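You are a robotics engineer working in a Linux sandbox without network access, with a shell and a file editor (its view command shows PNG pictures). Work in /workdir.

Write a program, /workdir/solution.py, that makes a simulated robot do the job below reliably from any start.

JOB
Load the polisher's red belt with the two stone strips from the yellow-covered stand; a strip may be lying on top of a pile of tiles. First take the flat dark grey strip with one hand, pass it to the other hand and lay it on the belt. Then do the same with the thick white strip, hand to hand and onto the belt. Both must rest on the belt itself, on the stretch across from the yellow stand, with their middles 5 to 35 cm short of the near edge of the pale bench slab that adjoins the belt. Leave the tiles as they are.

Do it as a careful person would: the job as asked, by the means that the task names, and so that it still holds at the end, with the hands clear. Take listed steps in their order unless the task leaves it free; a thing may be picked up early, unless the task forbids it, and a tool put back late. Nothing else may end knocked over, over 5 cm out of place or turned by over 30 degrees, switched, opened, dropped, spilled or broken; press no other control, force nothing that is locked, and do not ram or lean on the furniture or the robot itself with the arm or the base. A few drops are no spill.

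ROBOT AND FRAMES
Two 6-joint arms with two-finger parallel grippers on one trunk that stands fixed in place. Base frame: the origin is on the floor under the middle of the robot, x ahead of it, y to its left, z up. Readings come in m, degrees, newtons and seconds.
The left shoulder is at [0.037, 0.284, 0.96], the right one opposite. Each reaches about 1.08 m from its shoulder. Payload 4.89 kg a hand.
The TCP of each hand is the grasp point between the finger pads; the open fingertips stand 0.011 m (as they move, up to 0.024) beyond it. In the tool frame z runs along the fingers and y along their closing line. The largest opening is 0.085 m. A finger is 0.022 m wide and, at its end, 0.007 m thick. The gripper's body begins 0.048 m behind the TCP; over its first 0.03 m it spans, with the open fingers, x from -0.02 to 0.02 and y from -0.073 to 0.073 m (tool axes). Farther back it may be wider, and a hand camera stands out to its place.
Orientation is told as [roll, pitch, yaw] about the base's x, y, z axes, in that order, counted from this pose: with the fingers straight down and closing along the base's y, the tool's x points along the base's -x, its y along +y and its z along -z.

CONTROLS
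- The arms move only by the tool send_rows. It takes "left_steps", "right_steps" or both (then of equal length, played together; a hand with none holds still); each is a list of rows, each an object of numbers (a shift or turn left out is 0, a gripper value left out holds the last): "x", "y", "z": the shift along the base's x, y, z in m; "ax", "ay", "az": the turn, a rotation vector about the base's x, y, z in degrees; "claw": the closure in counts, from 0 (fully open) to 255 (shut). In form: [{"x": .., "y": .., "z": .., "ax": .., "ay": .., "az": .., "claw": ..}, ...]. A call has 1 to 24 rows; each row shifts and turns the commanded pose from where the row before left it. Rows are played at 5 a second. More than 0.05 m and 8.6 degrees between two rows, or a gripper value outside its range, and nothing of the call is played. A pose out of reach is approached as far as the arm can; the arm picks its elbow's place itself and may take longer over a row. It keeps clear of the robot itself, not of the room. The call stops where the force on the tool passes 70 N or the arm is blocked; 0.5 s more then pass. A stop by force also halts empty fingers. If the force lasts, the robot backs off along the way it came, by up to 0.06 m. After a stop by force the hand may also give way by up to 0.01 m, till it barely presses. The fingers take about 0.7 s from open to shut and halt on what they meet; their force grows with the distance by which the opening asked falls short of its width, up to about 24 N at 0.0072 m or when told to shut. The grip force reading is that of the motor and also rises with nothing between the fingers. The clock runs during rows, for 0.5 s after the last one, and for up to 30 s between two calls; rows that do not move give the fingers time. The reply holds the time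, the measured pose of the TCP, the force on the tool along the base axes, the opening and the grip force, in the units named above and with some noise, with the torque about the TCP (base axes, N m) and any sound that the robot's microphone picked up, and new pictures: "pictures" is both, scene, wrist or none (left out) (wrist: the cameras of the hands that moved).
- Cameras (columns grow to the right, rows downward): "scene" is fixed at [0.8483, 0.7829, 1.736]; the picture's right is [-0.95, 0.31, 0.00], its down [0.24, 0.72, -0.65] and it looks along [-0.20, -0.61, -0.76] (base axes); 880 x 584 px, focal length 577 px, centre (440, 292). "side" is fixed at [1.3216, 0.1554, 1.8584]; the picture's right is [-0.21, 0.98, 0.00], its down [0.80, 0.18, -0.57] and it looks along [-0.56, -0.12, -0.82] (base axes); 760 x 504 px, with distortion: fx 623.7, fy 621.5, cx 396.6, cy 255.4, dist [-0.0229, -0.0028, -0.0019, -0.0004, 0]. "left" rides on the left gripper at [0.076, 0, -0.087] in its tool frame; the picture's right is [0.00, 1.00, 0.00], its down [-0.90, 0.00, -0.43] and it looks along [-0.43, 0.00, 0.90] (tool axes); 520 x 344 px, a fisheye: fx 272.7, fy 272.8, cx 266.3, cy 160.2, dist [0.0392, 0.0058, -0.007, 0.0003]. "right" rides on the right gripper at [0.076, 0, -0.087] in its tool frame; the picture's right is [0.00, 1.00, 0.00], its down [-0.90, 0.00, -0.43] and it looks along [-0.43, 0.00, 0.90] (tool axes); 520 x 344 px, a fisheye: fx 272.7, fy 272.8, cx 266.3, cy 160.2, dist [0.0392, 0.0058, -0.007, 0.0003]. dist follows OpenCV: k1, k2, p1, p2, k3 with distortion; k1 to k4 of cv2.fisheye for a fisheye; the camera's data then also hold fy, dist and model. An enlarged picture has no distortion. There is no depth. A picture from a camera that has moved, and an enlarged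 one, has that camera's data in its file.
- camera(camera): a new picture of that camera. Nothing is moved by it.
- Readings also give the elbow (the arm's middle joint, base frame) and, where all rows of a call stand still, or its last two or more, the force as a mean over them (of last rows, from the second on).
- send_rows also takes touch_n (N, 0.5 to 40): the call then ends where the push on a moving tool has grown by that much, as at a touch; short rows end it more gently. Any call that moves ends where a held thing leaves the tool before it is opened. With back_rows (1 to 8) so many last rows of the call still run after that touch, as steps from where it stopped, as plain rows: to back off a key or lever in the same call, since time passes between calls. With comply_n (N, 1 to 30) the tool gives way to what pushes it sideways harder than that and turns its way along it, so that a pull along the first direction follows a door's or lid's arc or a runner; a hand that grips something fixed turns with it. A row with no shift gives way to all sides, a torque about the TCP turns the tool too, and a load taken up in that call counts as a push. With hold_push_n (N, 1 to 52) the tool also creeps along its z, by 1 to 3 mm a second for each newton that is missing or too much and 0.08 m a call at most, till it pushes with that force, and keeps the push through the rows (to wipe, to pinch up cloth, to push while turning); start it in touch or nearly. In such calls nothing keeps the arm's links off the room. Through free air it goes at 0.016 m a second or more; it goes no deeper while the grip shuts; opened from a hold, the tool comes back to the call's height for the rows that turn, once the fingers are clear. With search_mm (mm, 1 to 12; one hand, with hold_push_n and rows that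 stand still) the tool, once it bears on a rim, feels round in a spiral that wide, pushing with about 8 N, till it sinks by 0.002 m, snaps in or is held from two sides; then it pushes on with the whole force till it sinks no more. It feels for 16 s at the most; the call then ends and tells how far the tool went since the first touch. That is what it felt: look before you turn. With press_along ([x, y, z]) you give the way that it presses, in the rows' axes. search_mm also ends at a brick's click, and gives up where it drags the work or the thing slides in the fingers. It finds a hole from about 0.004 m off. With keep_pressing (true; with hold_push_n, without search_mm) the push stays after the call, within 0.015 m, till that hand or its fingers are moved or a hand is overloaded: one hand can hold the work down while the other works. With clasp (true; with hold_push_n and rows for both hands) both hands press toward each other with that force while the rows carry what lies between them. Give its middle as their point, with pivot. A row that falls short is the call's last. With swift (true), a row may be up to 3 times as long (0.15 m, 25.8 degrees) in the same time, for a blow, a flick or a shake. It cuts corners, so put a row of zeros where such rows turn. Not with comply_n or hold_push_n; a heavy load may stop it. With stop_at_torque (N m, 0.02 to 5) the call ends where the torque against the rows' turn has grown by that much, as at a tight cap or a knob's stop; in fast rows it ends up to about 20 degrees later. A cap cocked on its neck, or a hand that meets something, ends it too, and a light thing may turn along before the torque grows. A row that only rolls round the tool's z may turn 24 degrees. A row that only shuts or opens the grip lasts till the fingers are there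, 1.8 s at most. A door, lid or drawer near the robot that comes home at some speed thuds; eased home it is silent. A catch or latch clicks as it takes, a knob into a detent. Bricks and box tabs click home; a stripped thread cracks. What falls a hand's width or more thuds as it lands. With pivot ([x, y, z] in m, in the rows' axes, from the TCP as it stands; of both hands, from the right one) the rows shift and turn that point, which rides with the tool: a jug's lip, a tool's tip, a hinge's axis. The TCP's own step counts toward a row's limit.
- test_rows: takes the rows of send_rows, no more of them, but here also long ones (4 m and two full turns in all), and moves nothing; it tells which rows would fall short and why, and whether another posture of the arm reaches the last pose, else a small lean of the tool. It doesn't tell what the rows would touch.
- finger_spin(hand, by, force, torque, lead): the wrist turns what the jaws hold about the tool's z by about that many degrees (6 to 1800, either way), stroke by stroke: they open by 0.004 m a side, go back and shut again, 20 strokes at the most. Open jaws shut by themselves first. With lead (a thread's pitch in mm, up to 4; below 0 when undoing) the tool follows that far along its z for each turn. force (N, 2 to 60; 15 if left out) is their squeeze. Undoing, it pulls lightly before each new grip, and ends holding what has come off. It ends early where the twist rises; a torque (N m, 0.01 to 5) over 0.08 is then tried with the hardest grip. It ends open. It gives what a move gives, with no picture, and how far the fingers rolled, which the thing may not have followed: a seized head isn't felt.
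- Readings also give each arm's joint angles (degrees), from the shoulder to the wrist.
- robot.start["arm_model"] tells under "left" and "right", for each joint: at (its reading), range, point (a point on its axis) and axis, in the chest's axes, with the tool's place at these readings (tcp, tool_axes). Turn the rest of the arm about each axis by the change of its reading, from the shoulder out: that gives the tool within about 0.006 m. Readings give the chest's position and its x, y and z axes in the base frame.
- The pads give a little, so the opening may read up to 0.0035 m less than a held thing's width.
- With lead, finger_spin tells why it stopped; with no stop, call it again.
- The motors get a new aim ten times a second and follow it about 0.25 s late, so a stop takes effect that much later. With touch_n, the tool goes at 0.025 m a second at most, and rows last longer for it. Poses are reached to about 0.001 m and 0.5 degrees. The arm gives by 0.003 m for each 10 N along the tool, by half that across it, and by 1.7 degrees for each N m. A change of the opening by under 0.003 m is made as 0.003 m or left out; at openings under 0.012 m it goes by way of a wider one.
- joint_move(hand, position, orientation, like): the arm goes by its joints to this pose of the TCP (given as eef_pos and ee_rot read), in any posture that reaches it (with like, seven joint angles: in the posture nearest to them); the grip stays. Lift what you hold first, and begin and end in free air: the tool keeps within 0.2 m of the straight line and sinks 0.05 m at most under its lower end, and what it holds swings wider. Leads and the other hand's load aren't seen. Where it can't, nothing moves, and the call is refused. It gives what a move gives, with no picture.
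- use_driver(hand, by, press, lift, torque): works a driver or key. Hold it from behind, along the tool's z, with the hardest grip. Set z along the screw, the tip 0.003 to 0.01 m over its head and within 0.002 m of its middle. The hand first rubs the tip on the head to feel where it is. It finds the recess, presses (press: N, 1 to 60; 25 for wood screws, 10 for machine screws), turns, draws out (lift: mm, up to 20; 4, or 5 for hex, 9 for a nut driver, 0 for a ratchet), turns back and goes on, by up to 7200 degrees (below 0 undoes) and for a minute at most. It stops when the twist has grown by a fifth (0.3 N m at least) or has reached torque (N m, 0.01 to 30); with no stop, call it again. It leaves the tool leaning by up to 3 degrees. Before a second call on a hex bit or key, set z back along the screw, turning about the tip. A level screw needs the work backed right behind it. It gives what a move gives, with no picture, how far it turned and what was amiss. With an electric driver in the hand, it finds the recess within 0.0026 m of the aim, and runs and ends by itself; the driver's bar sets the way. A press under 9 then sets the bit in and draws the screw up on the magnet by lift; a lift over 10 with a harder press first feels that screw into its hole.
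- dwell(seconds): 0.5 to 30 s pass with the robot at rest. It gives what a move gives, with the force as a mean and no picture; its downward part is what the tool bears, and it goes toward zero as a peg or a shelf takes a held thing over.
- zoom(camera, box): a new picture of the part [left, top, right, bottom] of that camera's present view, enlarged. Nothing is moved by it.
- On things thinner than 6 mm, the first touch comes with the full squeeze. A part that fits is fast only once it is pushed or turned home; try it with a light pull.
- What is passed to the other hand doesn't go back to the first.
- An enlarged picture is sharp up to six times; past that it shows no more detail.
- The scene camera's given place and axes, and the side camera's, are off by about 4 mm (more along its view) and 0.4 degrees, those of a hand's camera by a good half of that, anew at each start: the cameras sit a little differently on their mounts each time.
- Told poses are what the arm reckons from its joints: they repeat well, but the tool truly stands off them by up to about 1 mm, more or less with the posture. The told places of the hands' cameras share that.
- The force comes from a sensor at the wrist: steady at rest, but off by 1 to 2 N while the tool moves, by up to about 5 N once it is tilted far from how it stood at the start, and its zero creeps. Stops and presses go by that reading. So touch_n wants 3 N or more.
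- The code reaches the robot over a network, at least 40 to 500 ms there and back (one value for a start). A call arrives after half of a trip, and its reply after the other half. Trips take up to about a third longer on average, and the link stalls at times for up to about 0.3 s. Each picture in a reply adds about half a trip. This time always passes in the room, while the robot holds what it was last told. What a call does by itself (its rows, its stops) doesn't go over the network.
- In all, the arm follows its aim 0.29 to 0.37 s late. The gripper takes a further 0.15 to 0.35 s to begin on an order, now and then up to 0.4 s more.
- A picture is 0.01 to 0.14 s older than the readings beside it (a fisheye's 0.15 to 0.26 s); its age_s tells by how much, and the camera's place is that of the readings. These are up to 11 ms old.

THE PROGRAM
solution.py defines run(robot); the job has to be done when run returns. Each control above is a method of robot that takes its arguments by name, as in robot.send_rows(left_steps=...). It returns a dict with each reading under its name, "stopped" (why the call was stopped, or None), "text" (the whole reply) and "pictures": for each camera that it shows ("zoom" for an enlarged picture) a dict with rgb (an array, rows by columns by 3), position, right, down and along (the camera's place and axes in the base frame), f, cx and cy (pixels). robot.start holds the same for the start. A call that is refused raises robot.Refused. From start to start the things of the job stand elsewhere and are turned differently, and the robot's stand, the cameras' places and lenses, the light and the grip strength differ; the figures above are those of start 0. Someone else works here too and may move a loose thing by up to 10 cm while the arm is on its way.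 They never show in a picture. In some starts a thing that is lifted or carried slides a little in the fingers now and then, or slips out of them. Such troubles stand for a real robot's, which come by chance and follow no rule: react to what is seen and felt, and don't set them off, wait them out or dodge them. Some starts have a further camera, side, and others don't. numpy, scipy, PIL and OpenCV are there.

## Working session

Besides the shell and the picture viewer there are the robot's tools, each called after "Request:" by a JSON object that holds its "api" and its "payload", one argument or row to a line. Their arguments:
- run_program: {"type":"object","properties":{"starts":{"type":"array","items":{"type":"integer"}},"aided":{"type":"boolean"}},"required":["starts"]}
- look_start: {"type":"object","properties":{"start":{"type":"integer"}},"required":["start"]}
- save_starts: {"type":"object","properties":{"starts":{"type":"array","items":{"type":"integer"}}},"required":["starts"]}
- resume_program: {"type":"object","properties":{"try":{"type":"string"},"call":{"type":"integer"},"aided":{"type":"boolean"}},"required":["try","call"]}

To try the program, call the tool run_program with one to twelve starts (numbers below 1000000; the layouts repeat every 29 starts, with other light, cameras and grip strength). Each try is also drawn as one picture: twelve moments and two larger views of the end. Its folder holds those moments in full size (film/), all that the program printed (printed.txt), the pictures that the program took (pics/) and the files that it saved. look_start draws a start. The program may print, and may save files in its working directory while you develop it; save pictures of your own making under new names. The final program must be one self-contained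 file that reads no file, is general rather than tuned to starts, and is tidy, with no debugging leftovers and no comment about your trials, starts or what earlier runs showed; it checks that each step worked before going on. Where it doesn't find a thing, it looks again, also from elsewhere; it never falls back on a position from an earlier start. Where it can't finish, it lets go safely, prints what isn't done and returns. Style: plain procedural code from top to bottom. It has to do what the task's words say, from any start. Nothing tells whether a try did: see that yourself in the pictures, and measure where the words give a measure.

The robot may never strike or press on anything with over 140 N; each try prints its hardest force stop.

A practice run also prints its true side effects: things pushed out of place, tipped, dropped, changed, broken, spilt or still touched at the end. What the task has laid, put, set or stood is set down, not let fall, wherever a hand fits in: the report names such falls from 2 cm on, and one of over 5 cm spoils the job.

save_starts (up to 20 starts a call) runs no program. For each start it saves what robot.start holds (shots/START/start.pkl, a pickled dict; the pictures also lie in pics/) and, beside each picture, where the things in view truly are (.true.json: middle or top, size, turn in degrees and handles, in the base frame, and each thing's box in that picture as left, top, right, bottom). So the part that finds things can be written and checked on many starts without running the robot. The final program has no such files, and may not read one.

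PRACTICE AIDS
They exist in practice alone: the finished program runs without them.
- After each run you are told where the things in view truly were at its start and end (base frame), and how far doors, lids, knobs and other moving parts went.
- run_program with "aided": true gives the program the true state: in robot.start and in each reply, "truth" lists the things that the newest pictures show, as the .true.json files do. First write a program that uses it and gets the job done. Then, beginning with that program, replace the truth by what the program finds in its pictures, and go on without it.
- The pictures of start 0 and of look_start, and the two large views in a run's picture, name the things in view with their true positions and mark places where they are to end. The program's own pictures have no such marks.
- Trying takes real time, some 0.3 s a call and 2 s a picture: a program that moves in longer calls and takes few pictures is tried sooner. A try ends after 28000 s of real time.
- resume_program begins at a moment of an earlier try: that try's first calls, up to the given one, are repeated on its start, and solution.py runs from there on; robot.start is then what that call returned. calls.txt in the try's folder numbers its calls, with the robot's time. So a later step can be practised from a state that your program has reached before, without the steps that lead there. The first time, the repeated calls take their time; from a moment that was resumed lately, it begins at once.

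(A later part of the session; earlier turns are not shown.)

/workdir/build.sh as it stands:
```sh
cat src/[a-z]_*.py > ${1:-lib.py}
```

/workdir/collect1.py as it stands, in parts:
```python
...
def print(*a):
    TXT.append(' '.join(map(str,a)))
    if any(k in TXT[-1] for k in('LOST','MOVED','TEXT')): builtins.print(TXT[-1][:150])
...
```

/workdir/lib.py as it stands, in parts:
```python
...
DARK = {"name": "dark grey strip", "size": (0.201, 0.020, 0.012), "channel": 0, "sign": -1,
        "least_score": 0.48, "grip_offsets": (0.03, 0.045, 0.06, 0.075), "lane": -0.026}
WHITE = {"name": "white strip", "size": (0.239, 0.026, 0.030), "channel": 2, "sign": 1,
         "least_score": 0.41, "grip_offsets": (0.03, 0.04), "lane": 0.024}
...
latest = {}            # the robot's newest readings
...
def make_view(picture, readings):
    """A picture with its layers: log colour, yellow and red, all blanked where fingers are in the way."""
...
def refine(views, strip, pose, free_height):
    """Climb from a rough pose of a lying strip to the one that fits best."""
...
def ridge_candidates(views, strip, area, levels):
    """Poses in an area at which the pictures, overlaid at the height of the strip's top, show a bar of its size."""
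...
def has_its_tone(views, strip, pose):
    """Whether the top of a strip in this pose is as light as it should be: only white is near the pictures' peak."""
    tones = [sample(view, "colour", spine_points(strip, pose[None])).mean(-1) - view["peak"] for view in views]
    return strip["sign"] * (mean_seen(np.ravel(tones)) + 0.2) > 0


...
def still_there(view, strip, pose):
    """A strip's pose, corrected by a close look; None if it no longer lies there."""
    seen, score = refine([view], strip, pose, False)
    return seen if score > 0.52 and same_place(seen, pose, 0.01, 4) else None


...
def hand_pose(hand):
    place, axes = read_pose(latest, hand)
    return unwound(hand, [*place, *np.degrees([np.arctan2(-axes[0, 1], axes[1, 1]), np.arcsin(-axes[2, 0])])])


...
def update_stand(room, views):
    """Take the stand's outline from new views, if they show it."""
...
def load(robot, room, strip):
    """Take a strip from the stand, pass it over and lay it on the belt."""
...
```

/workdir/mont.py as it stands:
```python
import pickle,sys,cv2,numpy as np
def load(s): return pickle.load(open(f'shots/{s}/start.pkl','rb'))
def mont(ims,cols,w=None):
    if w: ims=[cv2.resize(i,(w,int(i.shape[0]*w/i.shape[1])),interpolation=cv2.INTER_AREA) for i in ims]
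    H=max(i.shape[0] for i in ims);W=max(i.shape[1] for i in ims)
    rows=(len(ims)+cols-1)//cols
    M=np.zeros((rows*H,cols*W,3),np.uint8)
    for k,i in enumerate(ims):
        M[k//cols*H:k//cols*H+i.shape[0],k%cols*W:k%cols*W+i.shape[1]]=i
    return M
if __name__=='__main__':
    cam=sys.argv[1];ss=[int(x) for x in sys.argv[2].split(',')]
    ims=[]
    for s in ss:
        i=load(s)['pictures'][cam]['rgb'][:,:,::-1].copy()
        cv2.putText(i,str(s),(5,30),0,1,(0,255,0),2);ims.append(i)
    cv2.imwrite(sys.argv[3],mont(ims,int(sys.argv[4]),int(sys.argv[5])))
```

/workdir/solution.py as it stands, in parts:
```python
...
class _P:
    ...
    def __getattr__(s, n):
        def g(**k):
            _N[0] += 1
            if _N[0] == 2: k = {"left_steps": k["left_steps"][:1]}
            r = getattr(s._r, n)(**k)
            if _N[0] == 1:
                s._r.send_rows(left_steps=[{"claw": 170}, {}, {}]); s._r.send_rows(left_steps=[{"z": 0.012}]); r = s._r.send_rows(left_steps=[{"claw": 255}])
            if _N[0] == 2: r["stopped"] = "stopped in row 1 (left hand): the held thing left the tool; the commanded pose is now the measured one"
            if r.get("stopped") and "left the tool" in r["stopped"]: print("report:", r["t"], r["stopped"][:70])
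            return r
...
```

Request:
{"api": "resume_program", "payload": {
  "try": "014_start1008",
  "call": 39
}}

```text
start 1008: the program crashed; ended at 78 s after 4 calls; force stops 0; side effects: none; picture: runs/018_start1008/film.png
truly, at the start (base frame, m): broken stone strip middle [0.681, 0.391, 0.806], turned 102.0 degrees; start of the belt top [0.8, -0.406, 0.83], turned -90.0 degrees; stone strip middle [0.869, 0.415, 0.984], turned 0.0 degrees; raw tile middle [0.868, 0.422, 0.964], turned -85.0 degrees; raw tile middle [0.877, 0.42, 0.954], turned -87.0 degrees; raw tile middle [0.873, 0.422, 0.944], turned -88.0 degrees; raw tile middle [0.871, 0.424, 0.934], turned -87.0 degrees; raw tile middle [0.868, 0.424, 0.924], turned -88.0 degrees; raw tile middle [0.877, 0.422, 0.914], turned -88.0 degrees; raw tile middle [0.874, 0.419, 0.904], turned -87.0 degrees; raw tile middle [0.869, 0.419, 0.894], turned -89.0 degrees; raw tile middle [0.868, 0.418, 0.884], turned -87.0 degrees; raw tile middle [0.877, 0.419, 0.874], turned -86.0 degrees; raw tile middle [0.873, 0.421, 0.864], turned -85.0 degrees; raw tile middle [0.871, 0.421, 0.854], turned -86.0 degrees; raw tile middle [0.867, 0.419, 0.845], turned -86.0 degrees
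truly, at the end (base frame, m): broken stone strip middle [0.682, 0.391, 0.806], turned 104.0 degrees; start of the belt top [0.8, -0.406, 0.83], turned -90.0 degrees; stone strip middle [0.869, 0.415, 0.984], turned 0.0 degrees; raw tile middle [0.867, 0.419, 0.845], turned -86.0 degrees; raw tile middle [0.868, 0.418, 0.884], turned -87.0 degrees; raw tile middle [0.871, 0.421, 0.854], turned -86.0 degrees; raw tile middle [0.869, 0.419, 0.894], turned -89.0 degrees; raw tile middle [0.867, 0.416, 0.805], turned -87.0 degrees; raw tile middle [0.873, 0.421, 0.864], turned -85.0 degrees; raw tile middle [0.872, 0.416, 0.815], turned -86.0 degrees; raw tile middle [0.874, 0.415, 0.825], turned -87.0 degrees; raw tile middle [0.877, 0.419, 0.874], turned -86.0 degrees; raw tile middle [0.878, 0.417, 0.835], turned -87.0 degrees; raw tile middle [0.874, 0.419, 0.904], turned -87.0 degrees; raw tile middle [0.868, 0.424, 0.924], turned -88.0 degrees; raw tile middle [0.877, 0.422, 0.914], turned -88.0 degrees
Traceback (most recent call last):
  File "solution.py", line 834, in run
    travel(robot, "left", [lifted, shifted(lifted, 0.05 * UP), shifted(lifted, 0.29 * UP)], 0.02)
    ~~~~~~^^^^^^^^^^^^^^^^^^^^^^^^^^^^^^^^^^^^^^^^^^^^^^^^^^^^^^^^^^^^^^^^^^^^^^^^^^^^^^^^^^^^^^^
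  File "solution.py", line 454, in travel
    raise Unfinished(f"the {hand} hand cannot reach {np.round(pose[:3], 2)}")
<run_path>.Unfinished: the left hand cannot reach [0.69 0.36 0.84]
```

```bash
cd /workdir; sed -i 's/ s._r.send_rows(left_steps=\[{"z": 0.012}\]);//' solution.py; grep -n '"claw": 170' solution.py
```

```text
825:                s._r.send_rows(left_steps=[{"claw": 170}, {}, {}]); r = s._r.send_rows(left_steps=[{"claw": 255}])
```

Request:
{"api": "resume_program", "payload": {
  "try": "014_start1008",
  "call": 39
}}

```text
start 1008: the program ran to its end; ended at 328 s after 138 calls; force stops 0; side effects: none; picture: runs/019_start1008/film.png
truly, at the start (base frame, m): broken stone strip middle [0.681, 0.391, 0.806], turned 102.0 degrees; start of the belt top [0.8, -0.406, 0.83], turned -90.0 degrees; stone strip middle [0.869, 0.415, 0.984], turned 0.0 degrees; raw tile middle [0.868, 0.422, 0.964], turned -85.0 degrees; raw tile middle [0.877, 0.42, 0.954], turned -87.0 degrees; raw tile middle [0.873, 0.422, 0.944], turned -88.0 degrees; raw tile middle [0.871, 0.424, 0.934], turned -87.0 degrees; raw tile middle [0.868, 0.424, 0.924], turned -88.0 degrees; raw tile middle [0.877, 0.422, 0.914], turned -88.0 degrees; raw tile middle [0.874, 0.419, 0.904], turned -87.0 degrees; raw tile middle [0.869, 0.419, 0.894], turned -89.0 degrees; raw tile middle [0.868, 0.418, 0.884], turned -87.0 degrees; raw tile middle [0.877, 0.419, 0.874], turned -86.0 degrees; raw tile middle [0.873, 0.421, 0.864], turned -85.0 degrees; raw tile middle [0.871, 0.421, 0.854], turned -86.0 degrees; raw tile middle [0.867, 0.419, 0.845], turned -86.0 degrees
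truly, at the end (base frame, m): broken stone strip middle [0.824, -0.443, 0.836], turned 180.0 degrees; start of the belt top [0.8, -0.406, 0.83], turned -90.0 degrees; stone strip middle [0.825, -0.392, 0.845], turned 180.0 degrees
truly, parts that move: far guide roller turns from 0 (shut) to 360 (open) degrees: 0 at the start, 0 to 0 on the way, 0 at the end; near guide roller turns from 0 (shut) to 360 (open) degrees: 0 at the start, 0 to 0 on the way, 0 at the end
report: 78.2 stopped in row 1 (left hand): the held thing left the tool; the comman
after the lift, holds: False [0.688, 0.3618, 1.1343]
Both strips lie on the belt.
```

```bash
cd /workdir; sh build.sh solution.py; python -c "import solution"; awk 'length>120{print FNR": "length}' solution.py; grep -cE "truth|open\(|pickle|DEBUG|FAULT|_P\b" solution.py; md5sum solution.py; cp solution.py v/final_v2.py
```

```text
0
b5920de0302490aa7105668ffdbdee9b  solution.py
```

Request:
{"api": "run_program", "payload": {
  "starts": [2001,2002,2003,2004,2005,2006,2007,2008,2009,2010,2011,2012]
}}

```text
start 2001: the program ran to its end; ended at 244 s after 128 calls; force stops 0; side effects: none; picture: runs/020_start2001/film.png
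truly, at the start (base frame, m): broken stone strip middle [0.665, 0.429, 0.806], turned -101.0 degrees; start of the belt top [0.8, -0.406, 0.83], turned -90.0 degrees; stone strip middle [0.869, 0.415, 0.984], turned 0.0 degrees; raw tile middle [0.868, 0.421, 0.964], turned -85.0 degrees; raw tile middle [0.877, 0.42, 0.954], turned -87.0 degrees; raw tile middle [0.873, 0.422, 0.944], turned -88.0 degrees; raw tile middle [0.871, 0.423, 0.934], turned -87.0 degrees; raw tile middle [0.868, 0.423, 0.924], turned -88.0 degrees; raw tile middle [0.877, 0.421, 0.914], turned -88.0 degrees; raw tile middle [0.874, 0.419, 0.904], turned -88.0 degrees; raw tile middle [0.869, 0.419, 0.894], turned -89.0 degrees; raw tile middle [0.868, 0.418, 0.884], turned -87.0 degrees; raw tile middle [0.877, 0.419, 0.874], turned -86.0 degrees; raw tile middle [0.873, 0.42, 0.864], turned -85.0 degrees; raw tile middle [0.871, 0.42, 0.854], turned -86.0 degrees; raw tile middle [0.867, 0.419, 0.845], turned -86.0 degrees
truly, at the end (base frame, m): broken stone strip middle [0.824, -0.441, 0.836], turned 0.0 degrees; start of the belt top [0.8, -0.406, 0.83], turned -90.0 degrees; stone strip middle [0.824, -0.392, 0.845], turned -180.0 degrees
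truly, parts that move: far guide roller turns from 0 (shut) to 360 (open) degrees: 0 at the start, 0 to 0 on the way, 0 at the end; near guide roller turns from 0 (shut) to 360 (open) degrees: 0 at the start, 0 to 0 on the way, 0 at the end
Both strips lie on the belt.

start 2002: the program ran to its end; ended at 244 s after 128 calls; force stops 0; side effects: none; picture: runs/020_start2002/film.png
truly, at the start (base frame, m): broken stone strip middle [0.684, 0.414, 0.806], turned -98.0 degrees; start of the belt top [0.8, -0.406, 0.83], turned -90.0 degrees; stone strip middle [0.869, 0.415, 0.984], turned 0.0 degrees; raw tile middle [0.868, 0.422, 0.964], turned -85.0 degrees
truly, at the end (base frame, m): broken stone strip middle [0.823, -0.437, 0.836], turned 0.0 degrees; start of the belt top [0.8, -0.406, 0.83], turned -90.0 degrees; stone strip middle [0.825, -0.389, 0.845], turned 180.0 degrees
truly, parts that move: far guide roller turns from 0 (shut) to 360 (open) degrees: 0 at the start, 0 to 0 on the way, 0 at the end; near guide roller turns from 0 (shut) to 360 (open) degrees: 0 at the start, 0 to 0 on the way, 0 at the end
Both strips lie on the belt.

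start 2003: the program ran to its end; ended at 222 s after 127 calls; force stops 0; side effects: none; picture: runs/020_start2003/film.png
truly, at the start (base frame, m): broken stone strip middle [0.727, 0.395, 0.806], turned 65.0 degrees; start of the belt top [0.85, -0.406, 0.83], turned -90.0 degrees; stone strip middle [0.919, 0.415, 0.984], turned 0.0 degrees; raw tile middle [0.918, 0.421, 0.964], turned -85.0 degrees; raw tile middle [0.927, 0.42, 0.954], turned -87.0 degrees; raw tile middle [0.923, 0.422, 0.944], turned -88.0 degrees; raw tile middle [0.921, 0.423, 0.934], turned -87.0 degrees; raw tile middle [0.918, 0.423, 0.924], turned -88.0 degrees; raw tile middle [0.927, 0.421, 0.914], turned -88.0 degrees; raw tile middle [0.924, 0.419, 0.904], turned -88.0 degrees; raw tile middle [0.919, 0.419, 0.894], turned -89.0 degrees; raw tile middle [0.918, 0.418, 0.884], turned -87.0 degrees; raw tile middle [0.927, 0.419, 0.874], turned -86.0 degrees; raw tile middle [0.923, 0.42, 0.864], turned -85.0 degrees; raw tile middle [0.921, 0.42, 0.854], turned -86.0 degrees; raw tile middle [0.917, 0.419, 0.845], turned -86.0 degrees
truly, at the end (base frame, m): broken stone strip middle [0.875, -0.444, 0.836], turned 180.0 degrees; start of the belt top [0.85, -0.406, 0.83], turned -90.0 degrees; stone strip middle [0.878, -0.393, 0.845], turned -180.0 degrees
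truly, parts that move: far guide roller turns from 0 (shut) to 360 (open) degrees: 0 at the start, 0 to 0 on the way, 0 at the end; near guide roller turns from 0 (shut) to 360 (open) degrees: 0 at the start, 0 to 0 on the way, 0 at the end
Both strips lie on the belt.

start 2004: the program ran to its end; ended at 238 s after 127 calls; force stops 0; side effects: none; picture: runs/020_start2004/film.png
truly, at the start (base frame, m): broken stone strip middle [0.755, 0.375, 0.806], turned 50.0 degrees; start of the belt top [0.85, -0.406, 0.83], turned -90.0 degrees; stone strip middle [0.919, 0.415, 0.984], turned 0.0 degrees
truly, at the end (base frame, m): broken stone strip middle [0.866, -0.441, 0.836], turned 180.0 degrees; start of the belt top [0.85, -0.406, 0.83], turned -90.0 degrees; stone strip middle [0.866, -0.39, 0.845], turned -180.0 degrees
truly, parts that move: far guide roller turns from 0 (shut) to 360 (open) degrees: 0 at the start, 0 to 0 on the way, 0 at the end; near guide roller turns from 0 (shut) to 360 (open) degrees: 0 at the start, 0 to 0 on the way, 0 at the end
Both strips lie on the belt.

start 2005: the program ran to its end; ended at 227 s after 127 calls; force stops 0; side effects: none; picture: runs/020_start2005/film.png
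truly, at the start (base frame, m): broken stone strip middle [0.699, 0.38, 0.806], turned 58.0 degrees; start of the belt top [0.8, -0.406, 0.83], turned -90.0 degrees; stone strip middle [0.869, 0.415, 0.984], turned 0.0 degrees
truly, at the end (base frame, m): broken stone strip middle [0.814, -0.439, 0.836], turned 180.0 degrees; start of the belt top [0.8, -0.406, 0.83], turned -90.0 degrees; stone strip middle [0.815, -0.389, 0.845], turned 179.0 degrees
truly, parts that move: far guide roller turns from 0 (shut) to 360 (open) degrees: 0 at the start, 0 to 0 on the way, 0 at the end; near guide roller turns from 0 (shut) to 360 (open) degrees: 0 at the start, 0 to 0 on the way, 0 at the end
Both strips lie on the belt.

start 2006: the program ran to its end; ended at 269 s after 152 calls; force stops 0; side effects: none; picture: runs/020_start2006/film.png
truly, at the start (base frame, m): broken stone strip middle [0.671, 0.383, 0.806], turned -92.0 degrees; start of the belt top [0.8, -0.406, 0.83], turned -90.0 degrees; stone strip middle [0.869, 0.415, 0.984], turned 0.0 degrees; raw tile middle [0.868, 0.422, 0.964], turned -85.0 degrees
truly, at the end (base frame, m): broken stone strip middle [0.828, -0.441, 0.836], turned 0.0 degrees; start of the belt top [0.8, -0.406, 0.83], turned -90.0 degrees; stone strip middle [0.825, -0.392, 0.845], turned 179.0 degrees
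truly, parts that move: far guide roller turns from 0 (shut) to 360 (open) degrees: 0 at the start, 0 to 0 on the way, 0 at the end; near guide roller turns from 0 (shut) to 360 (open) degrees: 0 at the start, 0 to 0 on the way, 0 at the end
Both strips lie on the belt.

start 2007: the program ran to its end; ended at 272 s after 128 calls; force stops 0; side effects: none; picture: runs/020_start2007/film.png
truly, at the start (base frame, m): broken stone strip middle [0.688, 0.448, 0.806], turned 87.0 degrees; start of the belt top [0.8, -0.406, 0.83], turned -90.0 degrees; stone strip middle [0.869, 0.415, 0.984], turned 0.0 degrees; raw tile middle [0.868, 0.421, 0.964], turned -85.0 degrees
truly, at the end (base frame, m): broken stone strip middle [0.827, -0.444, 0.836], turned 180.0 degrees; start of the belt top [0.8, -0.406, 0.83], turned -90.0 degrees; stone strip middle [0.829, -0.393, 0.845], turned 180.0 degrees
truly, parts that move: far guide roller turns from 0 (shut) to 360 (open) degrees: 0 at the start, 0 to 0 on the way, 0 at the end; near guide roller turns from 0 (shut) to 360 (open) degrees: 0 at the start, 0 to 0 on the way, 0 at the end
Both strips lie on the belt.

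start 2008: the program ran to its end; ended at 235 s after 134 calls; force stops 0; side effects: none; picture: runs/020_start2008/film.png
truly, at the start (base frame, m): broken stone strip middle [0.68, 0.344, 0.806], turned -83.0 degrees; start of the belt top [0.8, -0.456, 0.83], turned -90.0 degrees; stone strip middle [0.869, 0.365, 0.984], turned 0.0 degrees
truly, at the end (base frame, m): broken stone strip middle [0.821, -0.49, 0.836], turned -1.0 degrees; start of the belt top [0.8, -0.456, 0.83], turned -90.0 degrees; stone strip middle [0.869, 0.365, 0.984], turned 0.0 degrees; raw tile middle [0.868, 0.371, 0.964], turned -85.0 degrees; raw tile middle [0.877, 0.37, 0.954], turned -87.0 degrees; raw tile middle [0.873, 0.372, 0.944], turned -88.0 degrees; raw tile middle [0.871, 0.373, 0.934], turned -87.0 degrees; raw tile middle [0.868, 0.373, 0.924], turned -88.0 degrees; raw tile middle [0.877, 0.371, 0.914], turned -88.0 degrees; raw tile middle [0.874, 0.369, 0.904], turned -88.0 degrees; raw tile middle [0.869, 0.369, 0.894], turned -89.0 degrees; raw tile middle [0.868, 0.368, 0.884], turned -87.0 degrees; raw tile middle [0.877, 0.369, 0.874], turned -86.0 degrees; raw tile middle [0.873, 0.37, 0.864], turned -85.0 degrees; raw tile middle [0.871, 0.37, 0.854], turned -86.0 degrees; raw tile middle [0.867, 0.369, 0.845], turned -86.0 degrees
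truly, parts that move: far guide roller turns from 0 (shut) to 360 (open) degrees: 0 at the start, 0 to 0 on the way, 0 at the end; near guide roller turns from 0 (shut) to 360 (open) degrees: 0 at the start, 0 to 0 on the way, 0 at the end
Stopped: the white strip was not found on the stand. Not done, or not checked: laying the white strip on the belt.

start 2009: the program ran to its end; ended at 254 s after 127 calls; force stops 0; side effects: none; picture: runs/020_start2009/film.png
truly, at the start (base frame, m): broken stone strip middle [0.686, 0.373, 0.806], turned -108.0 degrees; start of the belt top [0.8, -0.456, 0.83], turned -90.0 degrees; stone strip middle [0.869, 0.365, 0.984], turned 0.0 degrees; raw tile middle [0.868, 0.372, 0.964], turned -85.0 degrees; raw tile middle [0.877, 0.37, 0.954], turned -87.0 degrees; raw tile middle [0.873, 0.372, 0.944], turned -88.0 degrees; raw tile middle [0.871, 0.374, 0.934], turned -87.0 degrees
truly, at the end (base frame, m): broken stone strip middle [0.826, -0.492, 0.836], turned -1.0 degrees; start of the belt top [0.8, -0.456, 0.83], turned -90.0 degrees; stone strip middle [0.829, -0.441, 0.845], turned 180.0 degrees
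truly, parts that move: far guide roller turns from 0 (shut) to 360 (open) degrees: 0 at the start, 0 to 0 on the way, 0 at the end; near guide roller turns from 0 (shut) to 360 (open) degrees: 0 at the start, 0 to 0 on the way, 0 at the end
Both strips lie on the belt.

start 2010: the program ran to its end; ended at 253 s after 128 calls; force stops 0; side effects: none; picture: runs/020_start2010/film.png
truly, at the start (base frame, m): broken stone strip middle [0.755, 0.356, 0.806], turned -84.0 degrees; start of the belt top [0.85, -0.456, 0.83], turned -90.0 degrees; stone strip middle [0.919, 0.365, 0.984], turned 0.0 degrees
truly, at the end (base frame, m): broken stone strip middle [0.875, -0.492, 0.836], turned 0.0 degrees; start of the belt top [0.85, -0.456, 0.83], turned -90.0 degrees; stone strip middle [0.872, -0.441, 0.845], turned 180.0 degrees
truly, parts that move: far guide roller turns from 0 (shut) to 360 (open) degrees: 0 at the start, 0 to 0 on the way, 0 at the end; near guide roller turns from 0 (shut) to 360 (open) degrees: 0 at the start, 0 to 0 on the way, 0 at the end
Both strips lie on the belt.

start 2011: the program ran to its end; ended at 242 s after 128 calls; force stops 0; side effects: none; picture: runs/020_start2011/film.png
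truly, at the start (base frame, m): broken stone strip middle [0.712, 0.431, 0.806], turned 91.0 degrees; start of the belt top [0.85, -0.406, 0.83], turned -90.0 degrees; stone strip middle [0.919, 0.415, 0.984], turned 0.0 degrees
truly, at the end (base frame, m): broken stone strip middle [0.878, -0.442, 0.836], turned -180.0 degrees; start of the belt top [0.85, -0.406, 0.83], turned -90.0 degrees; stone strip middle [0.878, -0.392, 0.845], turned -180.0 degrees
truly, parts that move: far guide roller turns from 0 (shut) to 360 (open) degrees: 0 at the start, 0 to 0 on the way, 0 at the end; near guide roller turns from 0 (shut) to 360 (open) degrees: 0 at the start, 0 to 0 on the way, 0 at the end
Both strips lie on the belt.

start 2012: the program ran to its end; ended at 249 s after 128 calls; force stops 0; side effects: none; picture: runs/020_start2012/film.png
truly, at the start (base frame, m): broken stone strip middle [0.683, 0.416, 0.806], turned -100.0 degrees; start of the belt top [0.8, -0.406, 0.83], turned -90.0 degrees; stone strip middle [0.869, 0.415, 0.984], turned 0.0 degrees
truly, at the end (base frame, m): broken stone strip middle [0.823, -0.443, 0.836], turned 0.0 degrees; start of the belt top [0.8, -0.406, 0.83], turned -90.0 degrees; stone strip middle [0.826, -0.393, 0.845], turned 180.0 degrees
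truly, parts that move: far guide roller turns from 0 (shut) to 360 (open) degrees: 0 at the start, 0 to 0 on the way, 0 at the end; near guide roller turns from 0 (shut) to 360 (open) degrees: 0 at the start, 0 to 0 on the way, 0 at the end
Both strips lie on the belt.
```

```bash
cd /workdir; ls runs/020_start2008/pics | tr '\n' ' '; cat runs/020_start2008/pics/$(ls runs/020_start2008/pics | grep left.json | tail -1); python - <<'E'
import glob,cv2
from mont import mont
F=sorted(glob.glob('runs/020_start2008/pics/*left.png'))[-12:]
cv2.imwrite('v/m1.png',mont([cv2.imread(f) for f in F],4,480))
E
```

```text
000_left.json 000_left.png 000_right.json 000_right.png 000_scene.json 000_scene.png 000_side.json 000_side.png 003_left.json 003_left.png 007_right.json 007_right.png 010_right.json 010_right.png 014_right.json 014_right.png 021_left.json 021_left.png 024_left.json 024_left.png 028_left.json 028_left.png 031_left.json 031_left.png 042_left.json 042_left.png 054_left.json 054_left.png 058_left.json 058_left.png 061_left.json 061_left.png 065_left.json 065_left.png 076_left.json 076_left.png 089_right.json 089_right.png 094_right.json 094_right.png 116_right.json 116_right.png 120_right.json 120_right.png 124_left.json 124_left.png 128_left.json 128_left.png 131_left.json 131_left.png 134_left.json 134_left.png 138_left.json 138_left.png 141_left.json 141_left.png 144_left.json 144_left.png 147_left.json 147_left.png 151_left.json 151_left.png 154_left.json 154_left.png 157_left.json 157_left.png 160_left.json 160_left.png {"position": [0.8115, 0.3709, 1.2146], "right": [0.574, 0.8189, 0.0004], "down": [0.735, -0.5154, 0.4405], "along": [0.361, -0.2525, -0.8978], "f": 272.7, "cx": 266.3, "cy": 160.2, "fy": 272.8, "dist": [0.0392, 0.0058, -0.007, 0.0003], "model": "fisheye",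 "age_s": 0.211}
```

View /workdir/v/m1.png

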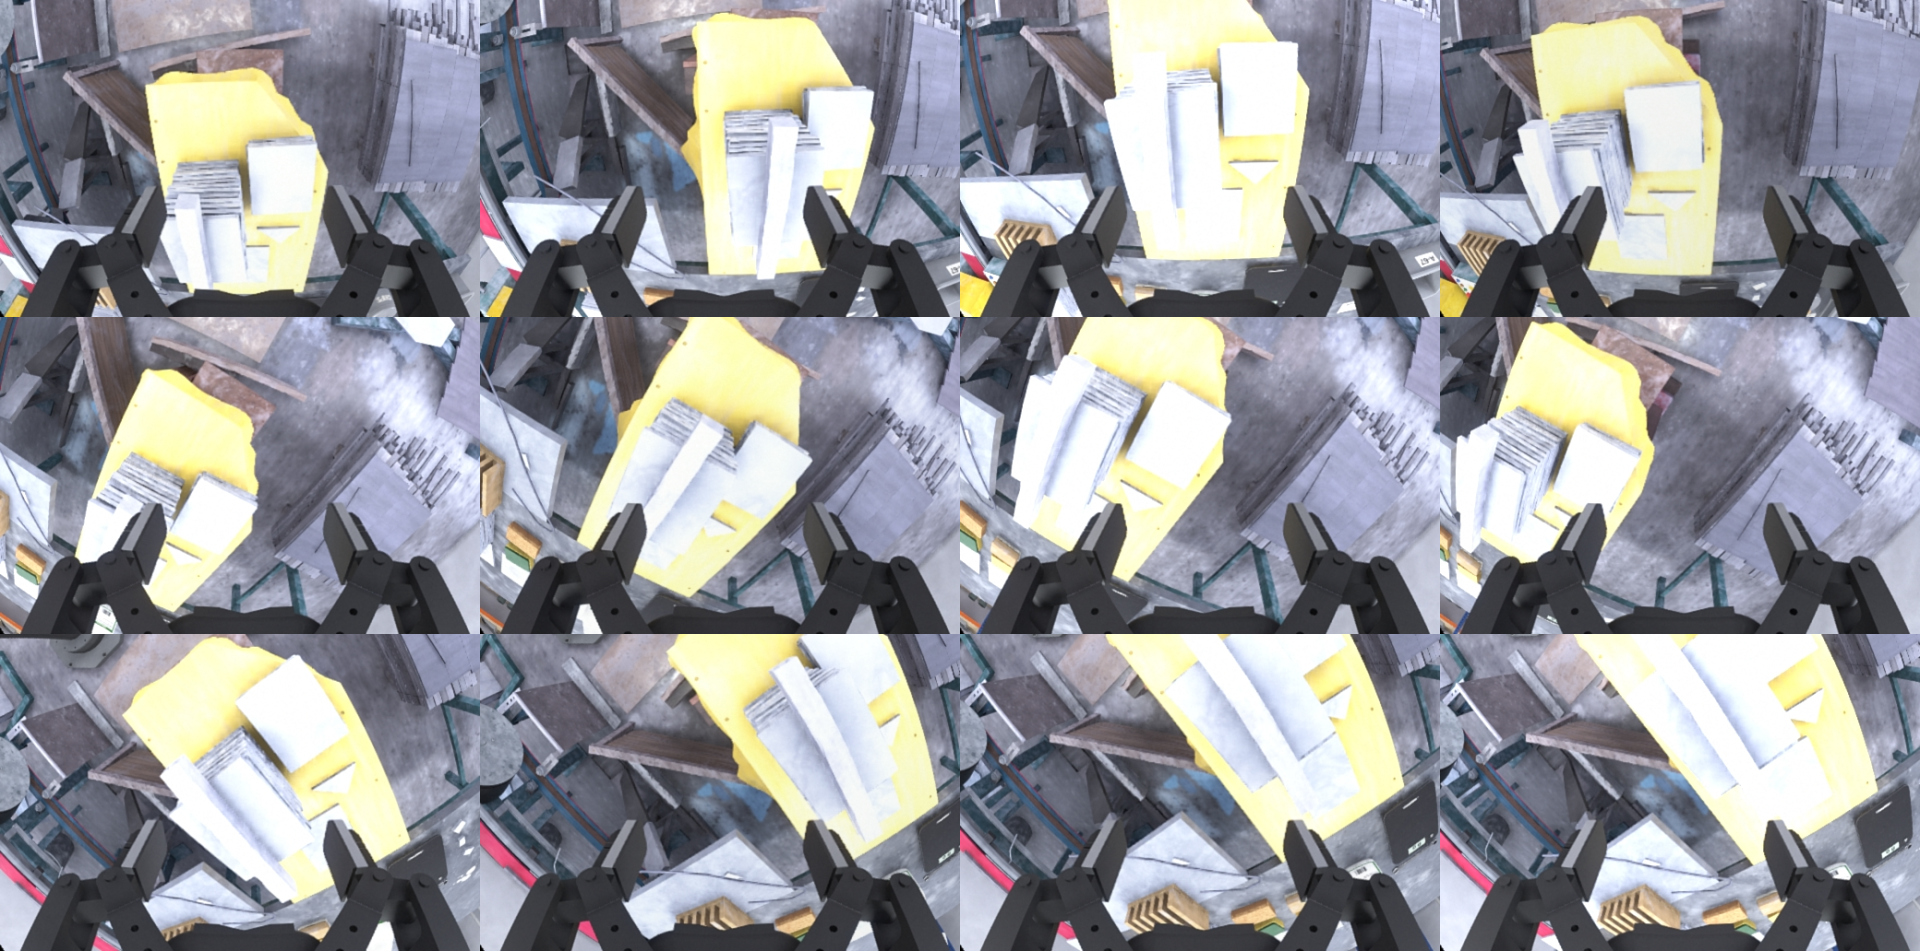

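```bash
cd /workdir; cat > ld.py <<'E'
import glob,json,cv2,numpy as np
from scipy.spatial.transform import Rotation
CAM=np.array([[0,1,0],[-0.90,0,-0.43],[-0.43,0,0.90]],float);CAM/=np.linalg.norm(CAM,axis=1,keepdims=True)
def shot(f,opening=0.085):
    p=json.load(open(f[:-4]+'.json'));p['rgb']=cv2.imread(f)[:,:,::-1].copy()
    A=np.array([p['right'],p['down'],p['along']]).T@CAM
    pos=np.array(p['position'])-A@[0.076,0,-0.087]
    rot=Rotation.from_matrix(A@np.diag([-1.,1,-1])).as_euler('xyz',degrees=True)
    read={}
    for h in('left','right'): read.update({h+'_eef_pos':pos,h+'_ee_rot':rot,h+'_opening':opening})
    return p,read
E
cat > t14.py <<'E'
from ld import *
from lib import *
from mont import mont
np.set_printoptions(precision=3,suppress=True,linewidth=200)
F=sorted(glob.glob('runs/020_start2008/pics/*left.png'))
for g in (F[2:6],F[7:11],F[-12:-8],F[-8:-4],F[-4:]):
    views=[make_view(*shot(f)) for f in g]
    room={'stand':np.array([[0.85,0.42,0.8]])};update_stand(room,views)
    area, table = cv2.convexHull(np.float32(room["stand"][:, :2]))[:, 0], room["stand"][0, 2]
    print(g[0][-12:],'stand',len(room['stand']),round(table,3),area.min(0),area.max(0))
    for strip in (DARK,WHITE):
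        fits=sorted([refine(views,strip,p,True) for p in ridge_candidates(views,strip,area,table+np.arange(-0.016,0.24,0.008))],key=lambda f:-f[1])
        print('  ',strip['name'][:5],[(p[:4],round(s,2),bool(has_its_tone(views,strip,p))) for p,s in fits[:2]])
    print('   true white',refine(views,WHITE,np.array([0.869,0.365,0.984,0,0]),True))
im=cv2.imread(F[-10]);print(im[170,150:260:3,1])
ims=[cv2.imread(f) for f in (F[4],F[6],F[11],F[-10])]
ims+=[np.clip((i.astype(float)-215)*6.3,0,255).astype(np.uint8) for i in ims]
cv2.imwrite('v/m1.png',mont(ims,4,480))
E
python t14.py | sed 's/array//g'
```

```text
021_left.png stand 588 0.8 [0.64 0.26] [1.21 0.6 ]
   dark  [(([ 0.684,  0.342,  0.799, 97.   ]), 0.65, True), (([ 0.684,  0.343,  0.802, 97.   ]), 0.64, True)]
   white [(([ 0.692,  0.322,  0.798, 98.5  ]), 0.44, False), (([ 0.684,  0.309,  0.832, 97.   ]), 0.37, False)]
   true white (([0.872, 0.364, 0.978, 0.   , 0.   ]), 0.3640093785089354)
054_left.png stand 454 0.8 [0.64 0.26] [1.13 0.6 ]
   dark  [(([ 0.685,  0.342,  0.798, 97.   ]), 0.65, True), (([ 0.684,  0.342,  0.8  , 97.   ]), 0.65, True)]
   white [(([ 0.691,  0.323,  0.798, 97.   ]), 0.45, False), (([ 0.683,  0.309,  0.836, 97.   ]), 0.36, False)]
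   true white (([ 0.837,  0.367,  0.994, -0.5  ,  0.   ]), 0.25657843140994807)
124_left.png stand 489 0.8 [0.64 0.26] [1.19 0.6 ]
   dark  [(([ 0.9  ,  0.646,  0.962, 56.   ]), 0.42, True), (([ 0.9  ,  0.645,  0.963, 56.   ]), 0.41, True)]
   white [(([0.873, 0.364, 0.98 , 0.   ]), 0.29, True), (([  0.861,   0.367,   0.995, 180.   ]), 0.26, True)]
   true white (([0.862, 0.367, 0.994, 0.   , 0.   ]), 0.25528991082501074)
138_left.png stand 434 0.796 [0.63 0.26] [1.17 0.6 ]
   dark  [(([  0.903,   0.424,   0.804, 178.5  ]), 0.37, True), (([  0.907,   0.424,   0.799, 178.   ]), 0.37, True)]
   white [(([ 0.869,  0.365,  0.987, -3.   ]), 0.28, True), (([ 0.636,  0.423,  0.919, 92.   ]), 0.22, False)]
   true white (([0.87 , 0.368, 0.982, 0.   , 0.   ]), 0.3241164743356319)
151_left.png stand 468 0.8 [0.65 0.26] [1.24 0.59]
   dark  [(([1.014, 0.264, 0.896, 5.   ]), 0.4, True), (([  0.907,   0.28 ,   1.023, 183.   ]), 0.39, True)]
   white [(([0.872, 0.362, 0.977, 0.   ]), 0.38, True), (([ 0.871,  0.362,  0.978, -0.5  ]), 0.38, True)]
   true white (([0.872, 0.362, 0.977, 0.   , 0.   ]), 0.3836255992224457)
[ 93  96 137 130 113  84  86 255 255 255 255 255 255 255 253 255 245 255 254 255 255 254 255 254 255 245 248 189 207 223 243 251 255 255 255 255 254]
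```

View /workdir/v/m1.png

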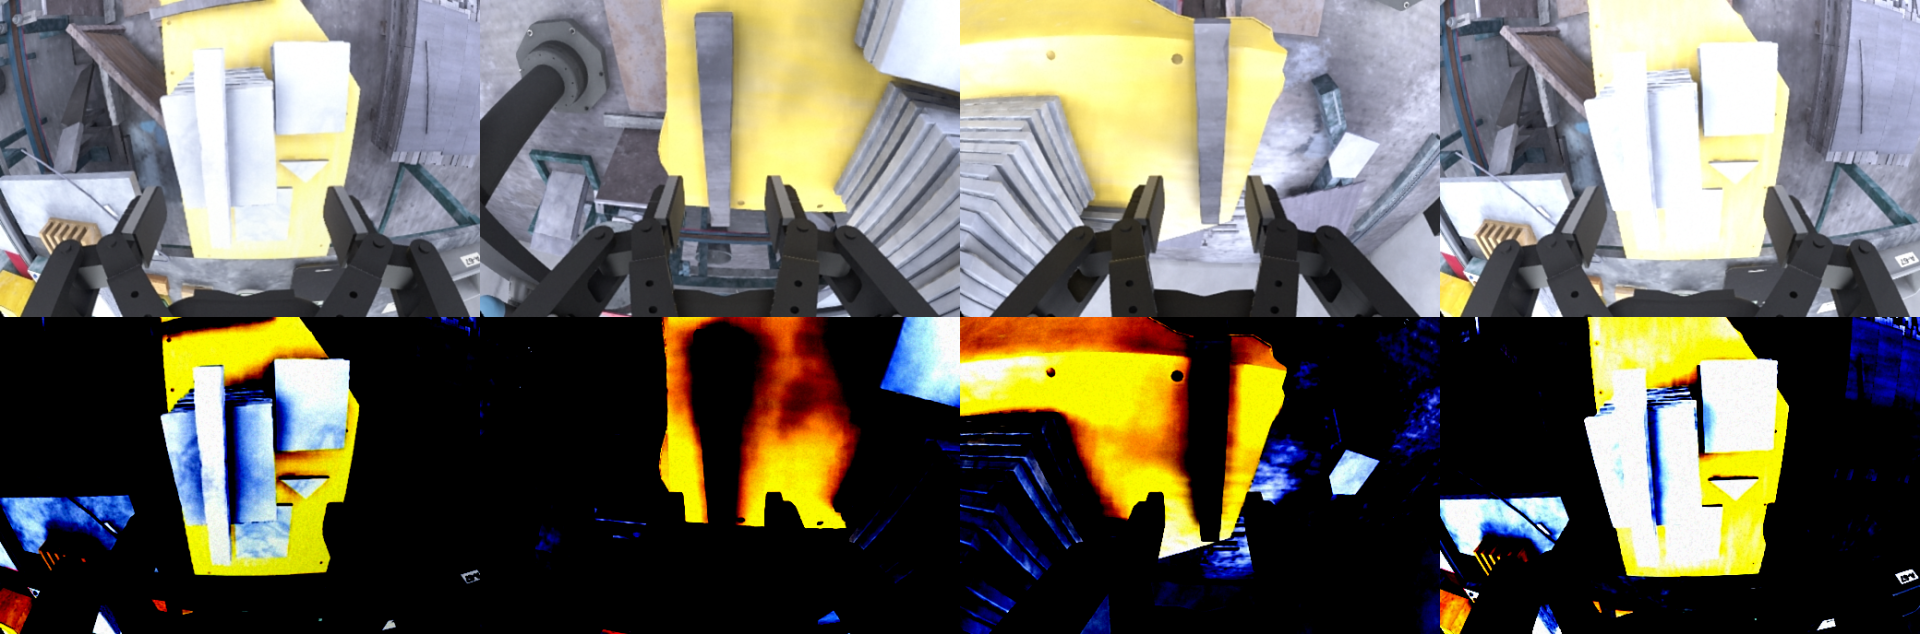

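```bash
cd /workdir; sed -n 22,62p runs/020_start2008/calls.txt | tr '\n' ';'; cat > t15.py <<'E'
from ld import *
import lib
from lib import *
np.set_printoptions(precision=3,suppress=True,linewidth=200)
F=sorted(glob.glob('runs/020_start2008/pics/*left.png'))
for f in F[1:12]:
    p,r=shot(f);latest.update(r);print(f[-12:],hand_pose('left'))
for f in (F[6],F[11]):
    v=make_view(*shot(f,0.045))
    print(refine([v],DARK,np.array([0.68,0.344,0.806,97,0]),False), still_there(v,DARK,np.array([0.684,0.342,0.799,97,0])))
E
python t15.py
```

```text
22 24.5 s send_rows;23 25.7 s dwell;24 25.8 s camera;25 27.6 s send_rows;26 28.8 s dwell;27 28.9 s camera;28 36.1 s test_rows;29 39.6 s send_rows;30 42.0 s send_rows;31 52.2 s send_rows;32 53.8 s send_rows;33 54.9 s send_rows;34 56.0 s dwell;35 56.2 s camera;36 57.4 s send_rows;37 62.0 s send_rows;38 63.0 s send_rows;39 64.5 s send_rows;40 68.0 s send_rows;41 70.4 s send_rows;42 73.9 s send_rows;43 75.0 s dwell;44 75.2 s camera;45 77.2 s send_rows;46 78.3 s dwell;47 78.5 s camera;48 80.2 s send_rows;49 81.4 s dwell;50 81.6 s camera;51 83.3 s send_rows;52 84.5 s dwell;53 84.7 s camera;54 91.8 s test_rows;55 95.7 s send_rows;56 98.1 s send_rows;57 108.6 s send_rows;58 109.9 s send_rows;59 110.9 s send_rows;60 112.1 s dwell;61 112.2 s camera;62 113.4 s send_rows;003_left.png [0.75  0.335 1.13  0.452 0.147]
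021_left.png [ 0.648  0.42   1.13  -0.534 -0.221]
024_left.png [ 0.747  0.289  1.13  -0.514  0.104]
028_left.png [ 0.817  0.399  1.13  -0.505 -0.134]
031_left.png [ 0.749  0.52   1.13  -0.115  0.105]
042_left.png [  0.681   0.372   0.876 -82.94   17.964]
054_left.png [ 0.642  0.433  1.13  -0.585  0.009]
058_left.png [ 0.741  0.302  1.13  -0.591  0.031]
061_left.png [ 0.812  0.412  1.13  -0.229 -0.154]
065_left.png [ 0.743  0.533  1.13  -0.322 -0.134]
076_left.png [ 0.688  0.313  0.881 96.851 18.057]
(array([ 0.679,  0.343,  0.806, 97.   ,  0.   ]), 0.7507696151733398) [ 0.68   0.336  0.799 97.     0.   ]
(array([ 0.681,  0.35 ,  0.806, 96.5  ,  0.   ]), 0.7115610562838041) [ 0.68   0.354  0.799 97.     0.   ]
```

```bash
cd /workdir; cat > ex.py <<'E'
import glob,cv2,numpy as np,sys
def stats(f):
    im=cv2.imread(f).astype(np.float32);g=im.mean(-1)
    noise=np.median(abs(cv2.Laplacian(g,cv2.CV_32F,ksize=1)))
    return g.mean(),np.median(g),im[...,0].mean()/im[...,2].mean(),noise
if __name__=='__main__':
    R=[]
    for d in glob.glob('runs/01[0146]_*')+glob.glob('runs/02*'):
        F=sorted(glob.glob(d+'/pics/*left.png'))
        if d.endswith(('16','1002','74')): continue
        S=[stats(f) for f in F[2:6]];cl=np.mean([(cv2.imread(f).min(-1)>250).mean() for f in F[2:6]])
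        R.append((np.mean(S,0)[0],d[5:],stats(F[0])[0],np.round([s[0] for s in S]),cl))
    R.sort(key=lambda r:r[0])
    for r in R[:5]+R[len(R)//2:len(R)//2+2]+R[-8:]: print('%.0f %s start %.0f %s clipped %.3f'%r)
    print(len(R))
E
python ex.py
```

```text
82 010_start42 start 79 [75. 78. 85. 92.] clipped 0.000
86 014_start1011 start 71 [79. 84. 97. 83.] clipped 0.000
91 011_start59 start 73 [89. 92. 91. 93.] clipped 0.000
92 011_start55 start 79 [85. 94. 88. 99.] clipped 0.000
93 011_start58 start 73 [ 87.  86. 101.  98.] clipped 0.000
112 010_start51 start 109 [111. 110. 119. 107.] clipped 0.000
112 010_start43 start 101 [115. 109. 109. 115.] clipped 0.000
130 016_start64 start 118 [132. 119. 133. 135.] clipped 0.015
130 011_start52 start 102 [131. 120. 131. 137.] clipped 0.000
130 010_start44 start 116 [131. 123. 127. 140.] clipped 0.014
131 016_start1008 start 118 [123. 126. 139. 136.] clipped 0.011
132 014_start1008 start 118 [123. 126. 139. 140.] clipped 0.016
132 020_start2009 start 118 [132. 128. 133. 136.] clipped 0.001
138 014_start1009 start 131 [131. 129. 148. 143.] clipped 0.014
145 020_start2008 start 134 [145. 140. 149. 148.] clipped 0.034
57
```

Request:
{"api": "save_starts", "payload": {
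  "starts": [100,101,102,103,104,105,106,107,108,109,110,111,112,113,114,115,116,117,118,119]
}}

```text
shots/100: start.pkl, pics/000_scene.true.json, pics/000_right.true.json, pics/000_left.true.json, pics/000_side.true.json
shots/101: start.pkl, pics/000_scene.true.json, pics/000_right.true.json, pics/000_left.true.json, pics/000_side.true.json
shots/102: start.pkl, pics/000_scene.true.json, pics/000_right.true.json, pics/000_left.true.json, pics/000_side.true.json
shots/103: start.pkl, pics/000_scene.true.json, pics/000_right.true.json, pics/000_left.true.json, pics/000_side.true.json
shots/104: start.pkl, pics/000_scene.true.json, pics/000_right.true.json, pics/000_left.true.json, pics/000_side.true.json
shots/105: start.pkl, pics/000_scene.true.json, pics/000_right.true.json, pics/000_left.true.json, pics/000_side.true.json
shots/106: start.pkl, pics/000_scene.true.json, pics/000_right.true.json, pics/000_left.true.json, pics/000_side.true.json
shots/107: start.pkl, pics/000_scene.true.json, pics/000_right.true.json, pics/000_left.true.json, pics/000_side.true.json
shots/108: start.pkl, pics/000_scene.true.json, pics/000_right.true.json, pics/000_left.true.json, pics/000_side.true.json
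shots/109: start.pkl, pics/000_scene.true.json, pics/000_right.true.json, pics/000_left.true.json, pics/000_side.true.json
shots/110: start.pkl, pics/000_scene.true.json, pics/000_right.true.json, pics/000_left.true.json, pics/000_side.true.json
shots/111: start.pkl, pics/000_scene.true.json, pics/000_right.true.json, pics/000_left.true.json, pics/000_side.true.json
shots/112: start.pkl, pics/000_scene.true.json, pics/000_right.true.json, pics/000_left.true.json, pics/000_side.true.json
shots/113: start.pkl, pics/000_scene.true.json, pics/000_right.true.json, pics/000_left.true.json, pics/000_side.true.json
shots/114: start.pkl, pics/000_scene.true.json, pics/000_right.true.json, pics/000_left.true.json, pics/000_side.true.json
shots/115: start.pkl, pics/000_scene.true.json, pics/000_right.true.json, pics/000_left.true.json, pics/000_side.true.json
shots/116: start.pkl, pics/000_scene.true.json, pics/000_right.true.json, pics/000_left.true.json, pics/000_side.true.json
shots/117: start.pkl, pics/000_scene.true.json, pics/000_right.true.json, pics/000_left.true.json, pics/000_side.true.json
shots/118: start.pkl, pics/000_scene.true.json, pics/000_right.true.json, pics/000_left.true.json, pics/000_side.true.json
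shots/119: start.pkl, pics/000_scene.true.json, pics/000_right.true.json, pics/000_left.true.json, pics/000_side.true.json
```

Request:
{"api": "save_starts", "payload": {
  "starts": [120,121,122,123,124,125,126,127,128,129,130,131,132,133,134,135,136,137,138,139]
}}

```text
shots/120: start.pkl, pics/000_scene.true.json, pics/000_right.true.json, pics/000_left.true.json, pics/000_side.true.json
shots/121: start.pkl, pics/000_scene.true.json, pics/000_right.true.json, pics/000_left.true.json, pics/000_side.true.json
shots/122: start.pkl, pics/000_scene.true.json, pics/000_right.true.json, pics/000_left.true.json, pics/000_side.true.json
shots/123: start.pkl, pics/000_scene.true.json, pics/000_right.true.json, pics/000_left.true.json, pics/000_side.true.json
shots/124: start.pkl, pics/000_scene.true.json, pics/000_right.true.json, pics/000_left.true.json, pics/000_side.true.json
shots/125: start.pkl, pics/000_scene.true.json, pics/000_right.true.json, pics/000_left.true.json, pics/000_side.true.json
shots/126: start.pkl, pics/000_scene.true.json, pics/000_right.true.json, pics/000_left.true.json, pics/000_side.true.json
shots/127: start.pkl, pics/000_scene.true.json, pics/000_right.true.json, pics/000_left.true.json, pics/000_side.true.json
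shots/128: start.pkl, pics/000_scene.true.json, pics/000_right.true.json, pics/000_left.true.json, pics/000_side.true.json
shots/129: start.pkl, pics/000_scene.true.json, pics/000_right.true.json, pics/000_left.true.json, pics/000_side.true.json
shots/130: start.pkl, pics/000_scene.true.json, pics/000_right.true.json, pics/000_left.true.json, pics/000_side.true.json
shots/131: start.pkl, pics/000_scene.true.json, pics/000_right.true.json, pics/000_left.true.json, pics/000_side.true.json
shots/132: start.pkl, pics/000_scene.true.json, pics/000_right.true.json, pics/000_left.true.json, pics/000_side.true.json
shots/133: start.pkl, pics/000_scene.true.json, pics/000_right.true.json, pics/000_left.true.json, pics/000_side.true.json
shots/134: start.pkl, pics/000_scene.true.json, pics/000_right.true.json, pics/000_left.true.json, pics/000_side.true.json
shots/135: start.pkl, pics/000_scene.true.json, pics/000_right.true.json, pics/000_left.true.json, pics/000_side.true.json
shots/136: start.pkl, pics/000_scene.true.json, pics/000_right.true.json, pics/000_left.true.json, pics/000_side.true.json
shots/137: start.pkl, pics/000_scene.true.json, pics/000_right.true.json, pics/000_left.true.json, pics/000_side.true.json
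shots/138: start.pkl, pics/000_scene.true.json, pics/000_right.true.json, pics/000_left.true.json, pics/000_side.true.json
shots/139: start.pkl, pics/000_scene.true.json, pics/000_right.true.json, pics/000_left.true.json, pics/000_side.true.json
```

Request:
{"api": "save_starts", "payload": {
  "starts": [140,141,142,143,144,145,146,147,148,149,150,151,152,153,154,155,156,157,158,159]
}}

```text
shots/140: start.pkl, pics/000_scene.true.json, pics/000_right.true.json, pics/000_left.true.json, pics/000_side.true.json
shots/141: start.pkl, pics/000_scene.true.json, pics/000_right.true.json, pics/000_left.true.json, pics/000_side.true.json
shots/142: start.pkl, pics/000_scene.true.json, pics/000_right.true.json, pics/000_left.true.json, pics/000_side.true.json
shots/143: start.pkl, pics/000_scene.true.json, pics/000_right.true.json, pics/000_left.true.json, pics/000_side.true.json
shots/144: start.pkl, pics/000_scene.true.json, pics/000_right.true.json, pics/000_left.true.json, pics/000_side.true.json
shots/145: start.pkl, pics/000_scene.true.json, pics/000_right.true.json, pics/000_left.true.json, pics/000_side.true.json
shots/146: start.pkl, pics/000_scene.true.json, pics/000_right.true.json, pics/000_left.true.json, pics/000_side.true.json
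shots/147: start.pkl, pics/000_scene.true.json, pics/000_right.true.json, pics/000_left.true.json, pics/000_side.true.json
shots/148: start.pkl, pics/000_scene.true.json, pics/000_right.true.json, pics/000_left.true.json, pics/000_side.true.json
shots/149: start.pkl, pics/000_scene.true.json, pics/000_right.true.json, pics/000_left.true.json, pics/000_side.true.json
shots/150: start.pkl, pics/000_scene.true.json, pics/000_right.true.json, pics/000_left.true.json, pics/000_side.true.json
shots/151: start.pkl, pics/000_scene.true.json, pics/000_right.true.json, pics/000_left.true.json, pics/000_side.true.json
shots/152: start.pkl, pics/000_scene.true.json, pics/000_right.true.json, pics/000_left.true.json, pics/000_side.true.json
shots/153: start.pkl, pics/000_scene.true.json, pics/000_right.true.json, pics/000_left.true.json, pics/000_side.true.json
shots/154: start.pkl, pics/000_scene.true.json, pics/000_right.true.json, pics/000_left.true.json, pics/000_side.true.json
shots/155: start.pkl, pics/000_scene.true.json, pics/000_right.true.json, pics/000_left.true.json, pics/000_side.true.json
shots/156: start.pkl, pics/000_scene.true.json, pics/000_right.true.json, pics/000_left.true.json, pics/000_side.true.json
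shots/157: start.pkl, pics/000_scene.true.json, pics/000_right.true.json, pics/000_left.true.json, pics/000_side.true.json
shots/158: start.pkl, pics/000_scene.true.json, pics/000_right.true.json, pics/000_left.true.json, pics/000_side.true.json
shots/159: start.pkl, pics/000_scene.true.json, pics/000_right.true.json, pics/000_left.true.json, pics/000_side.true.json
```

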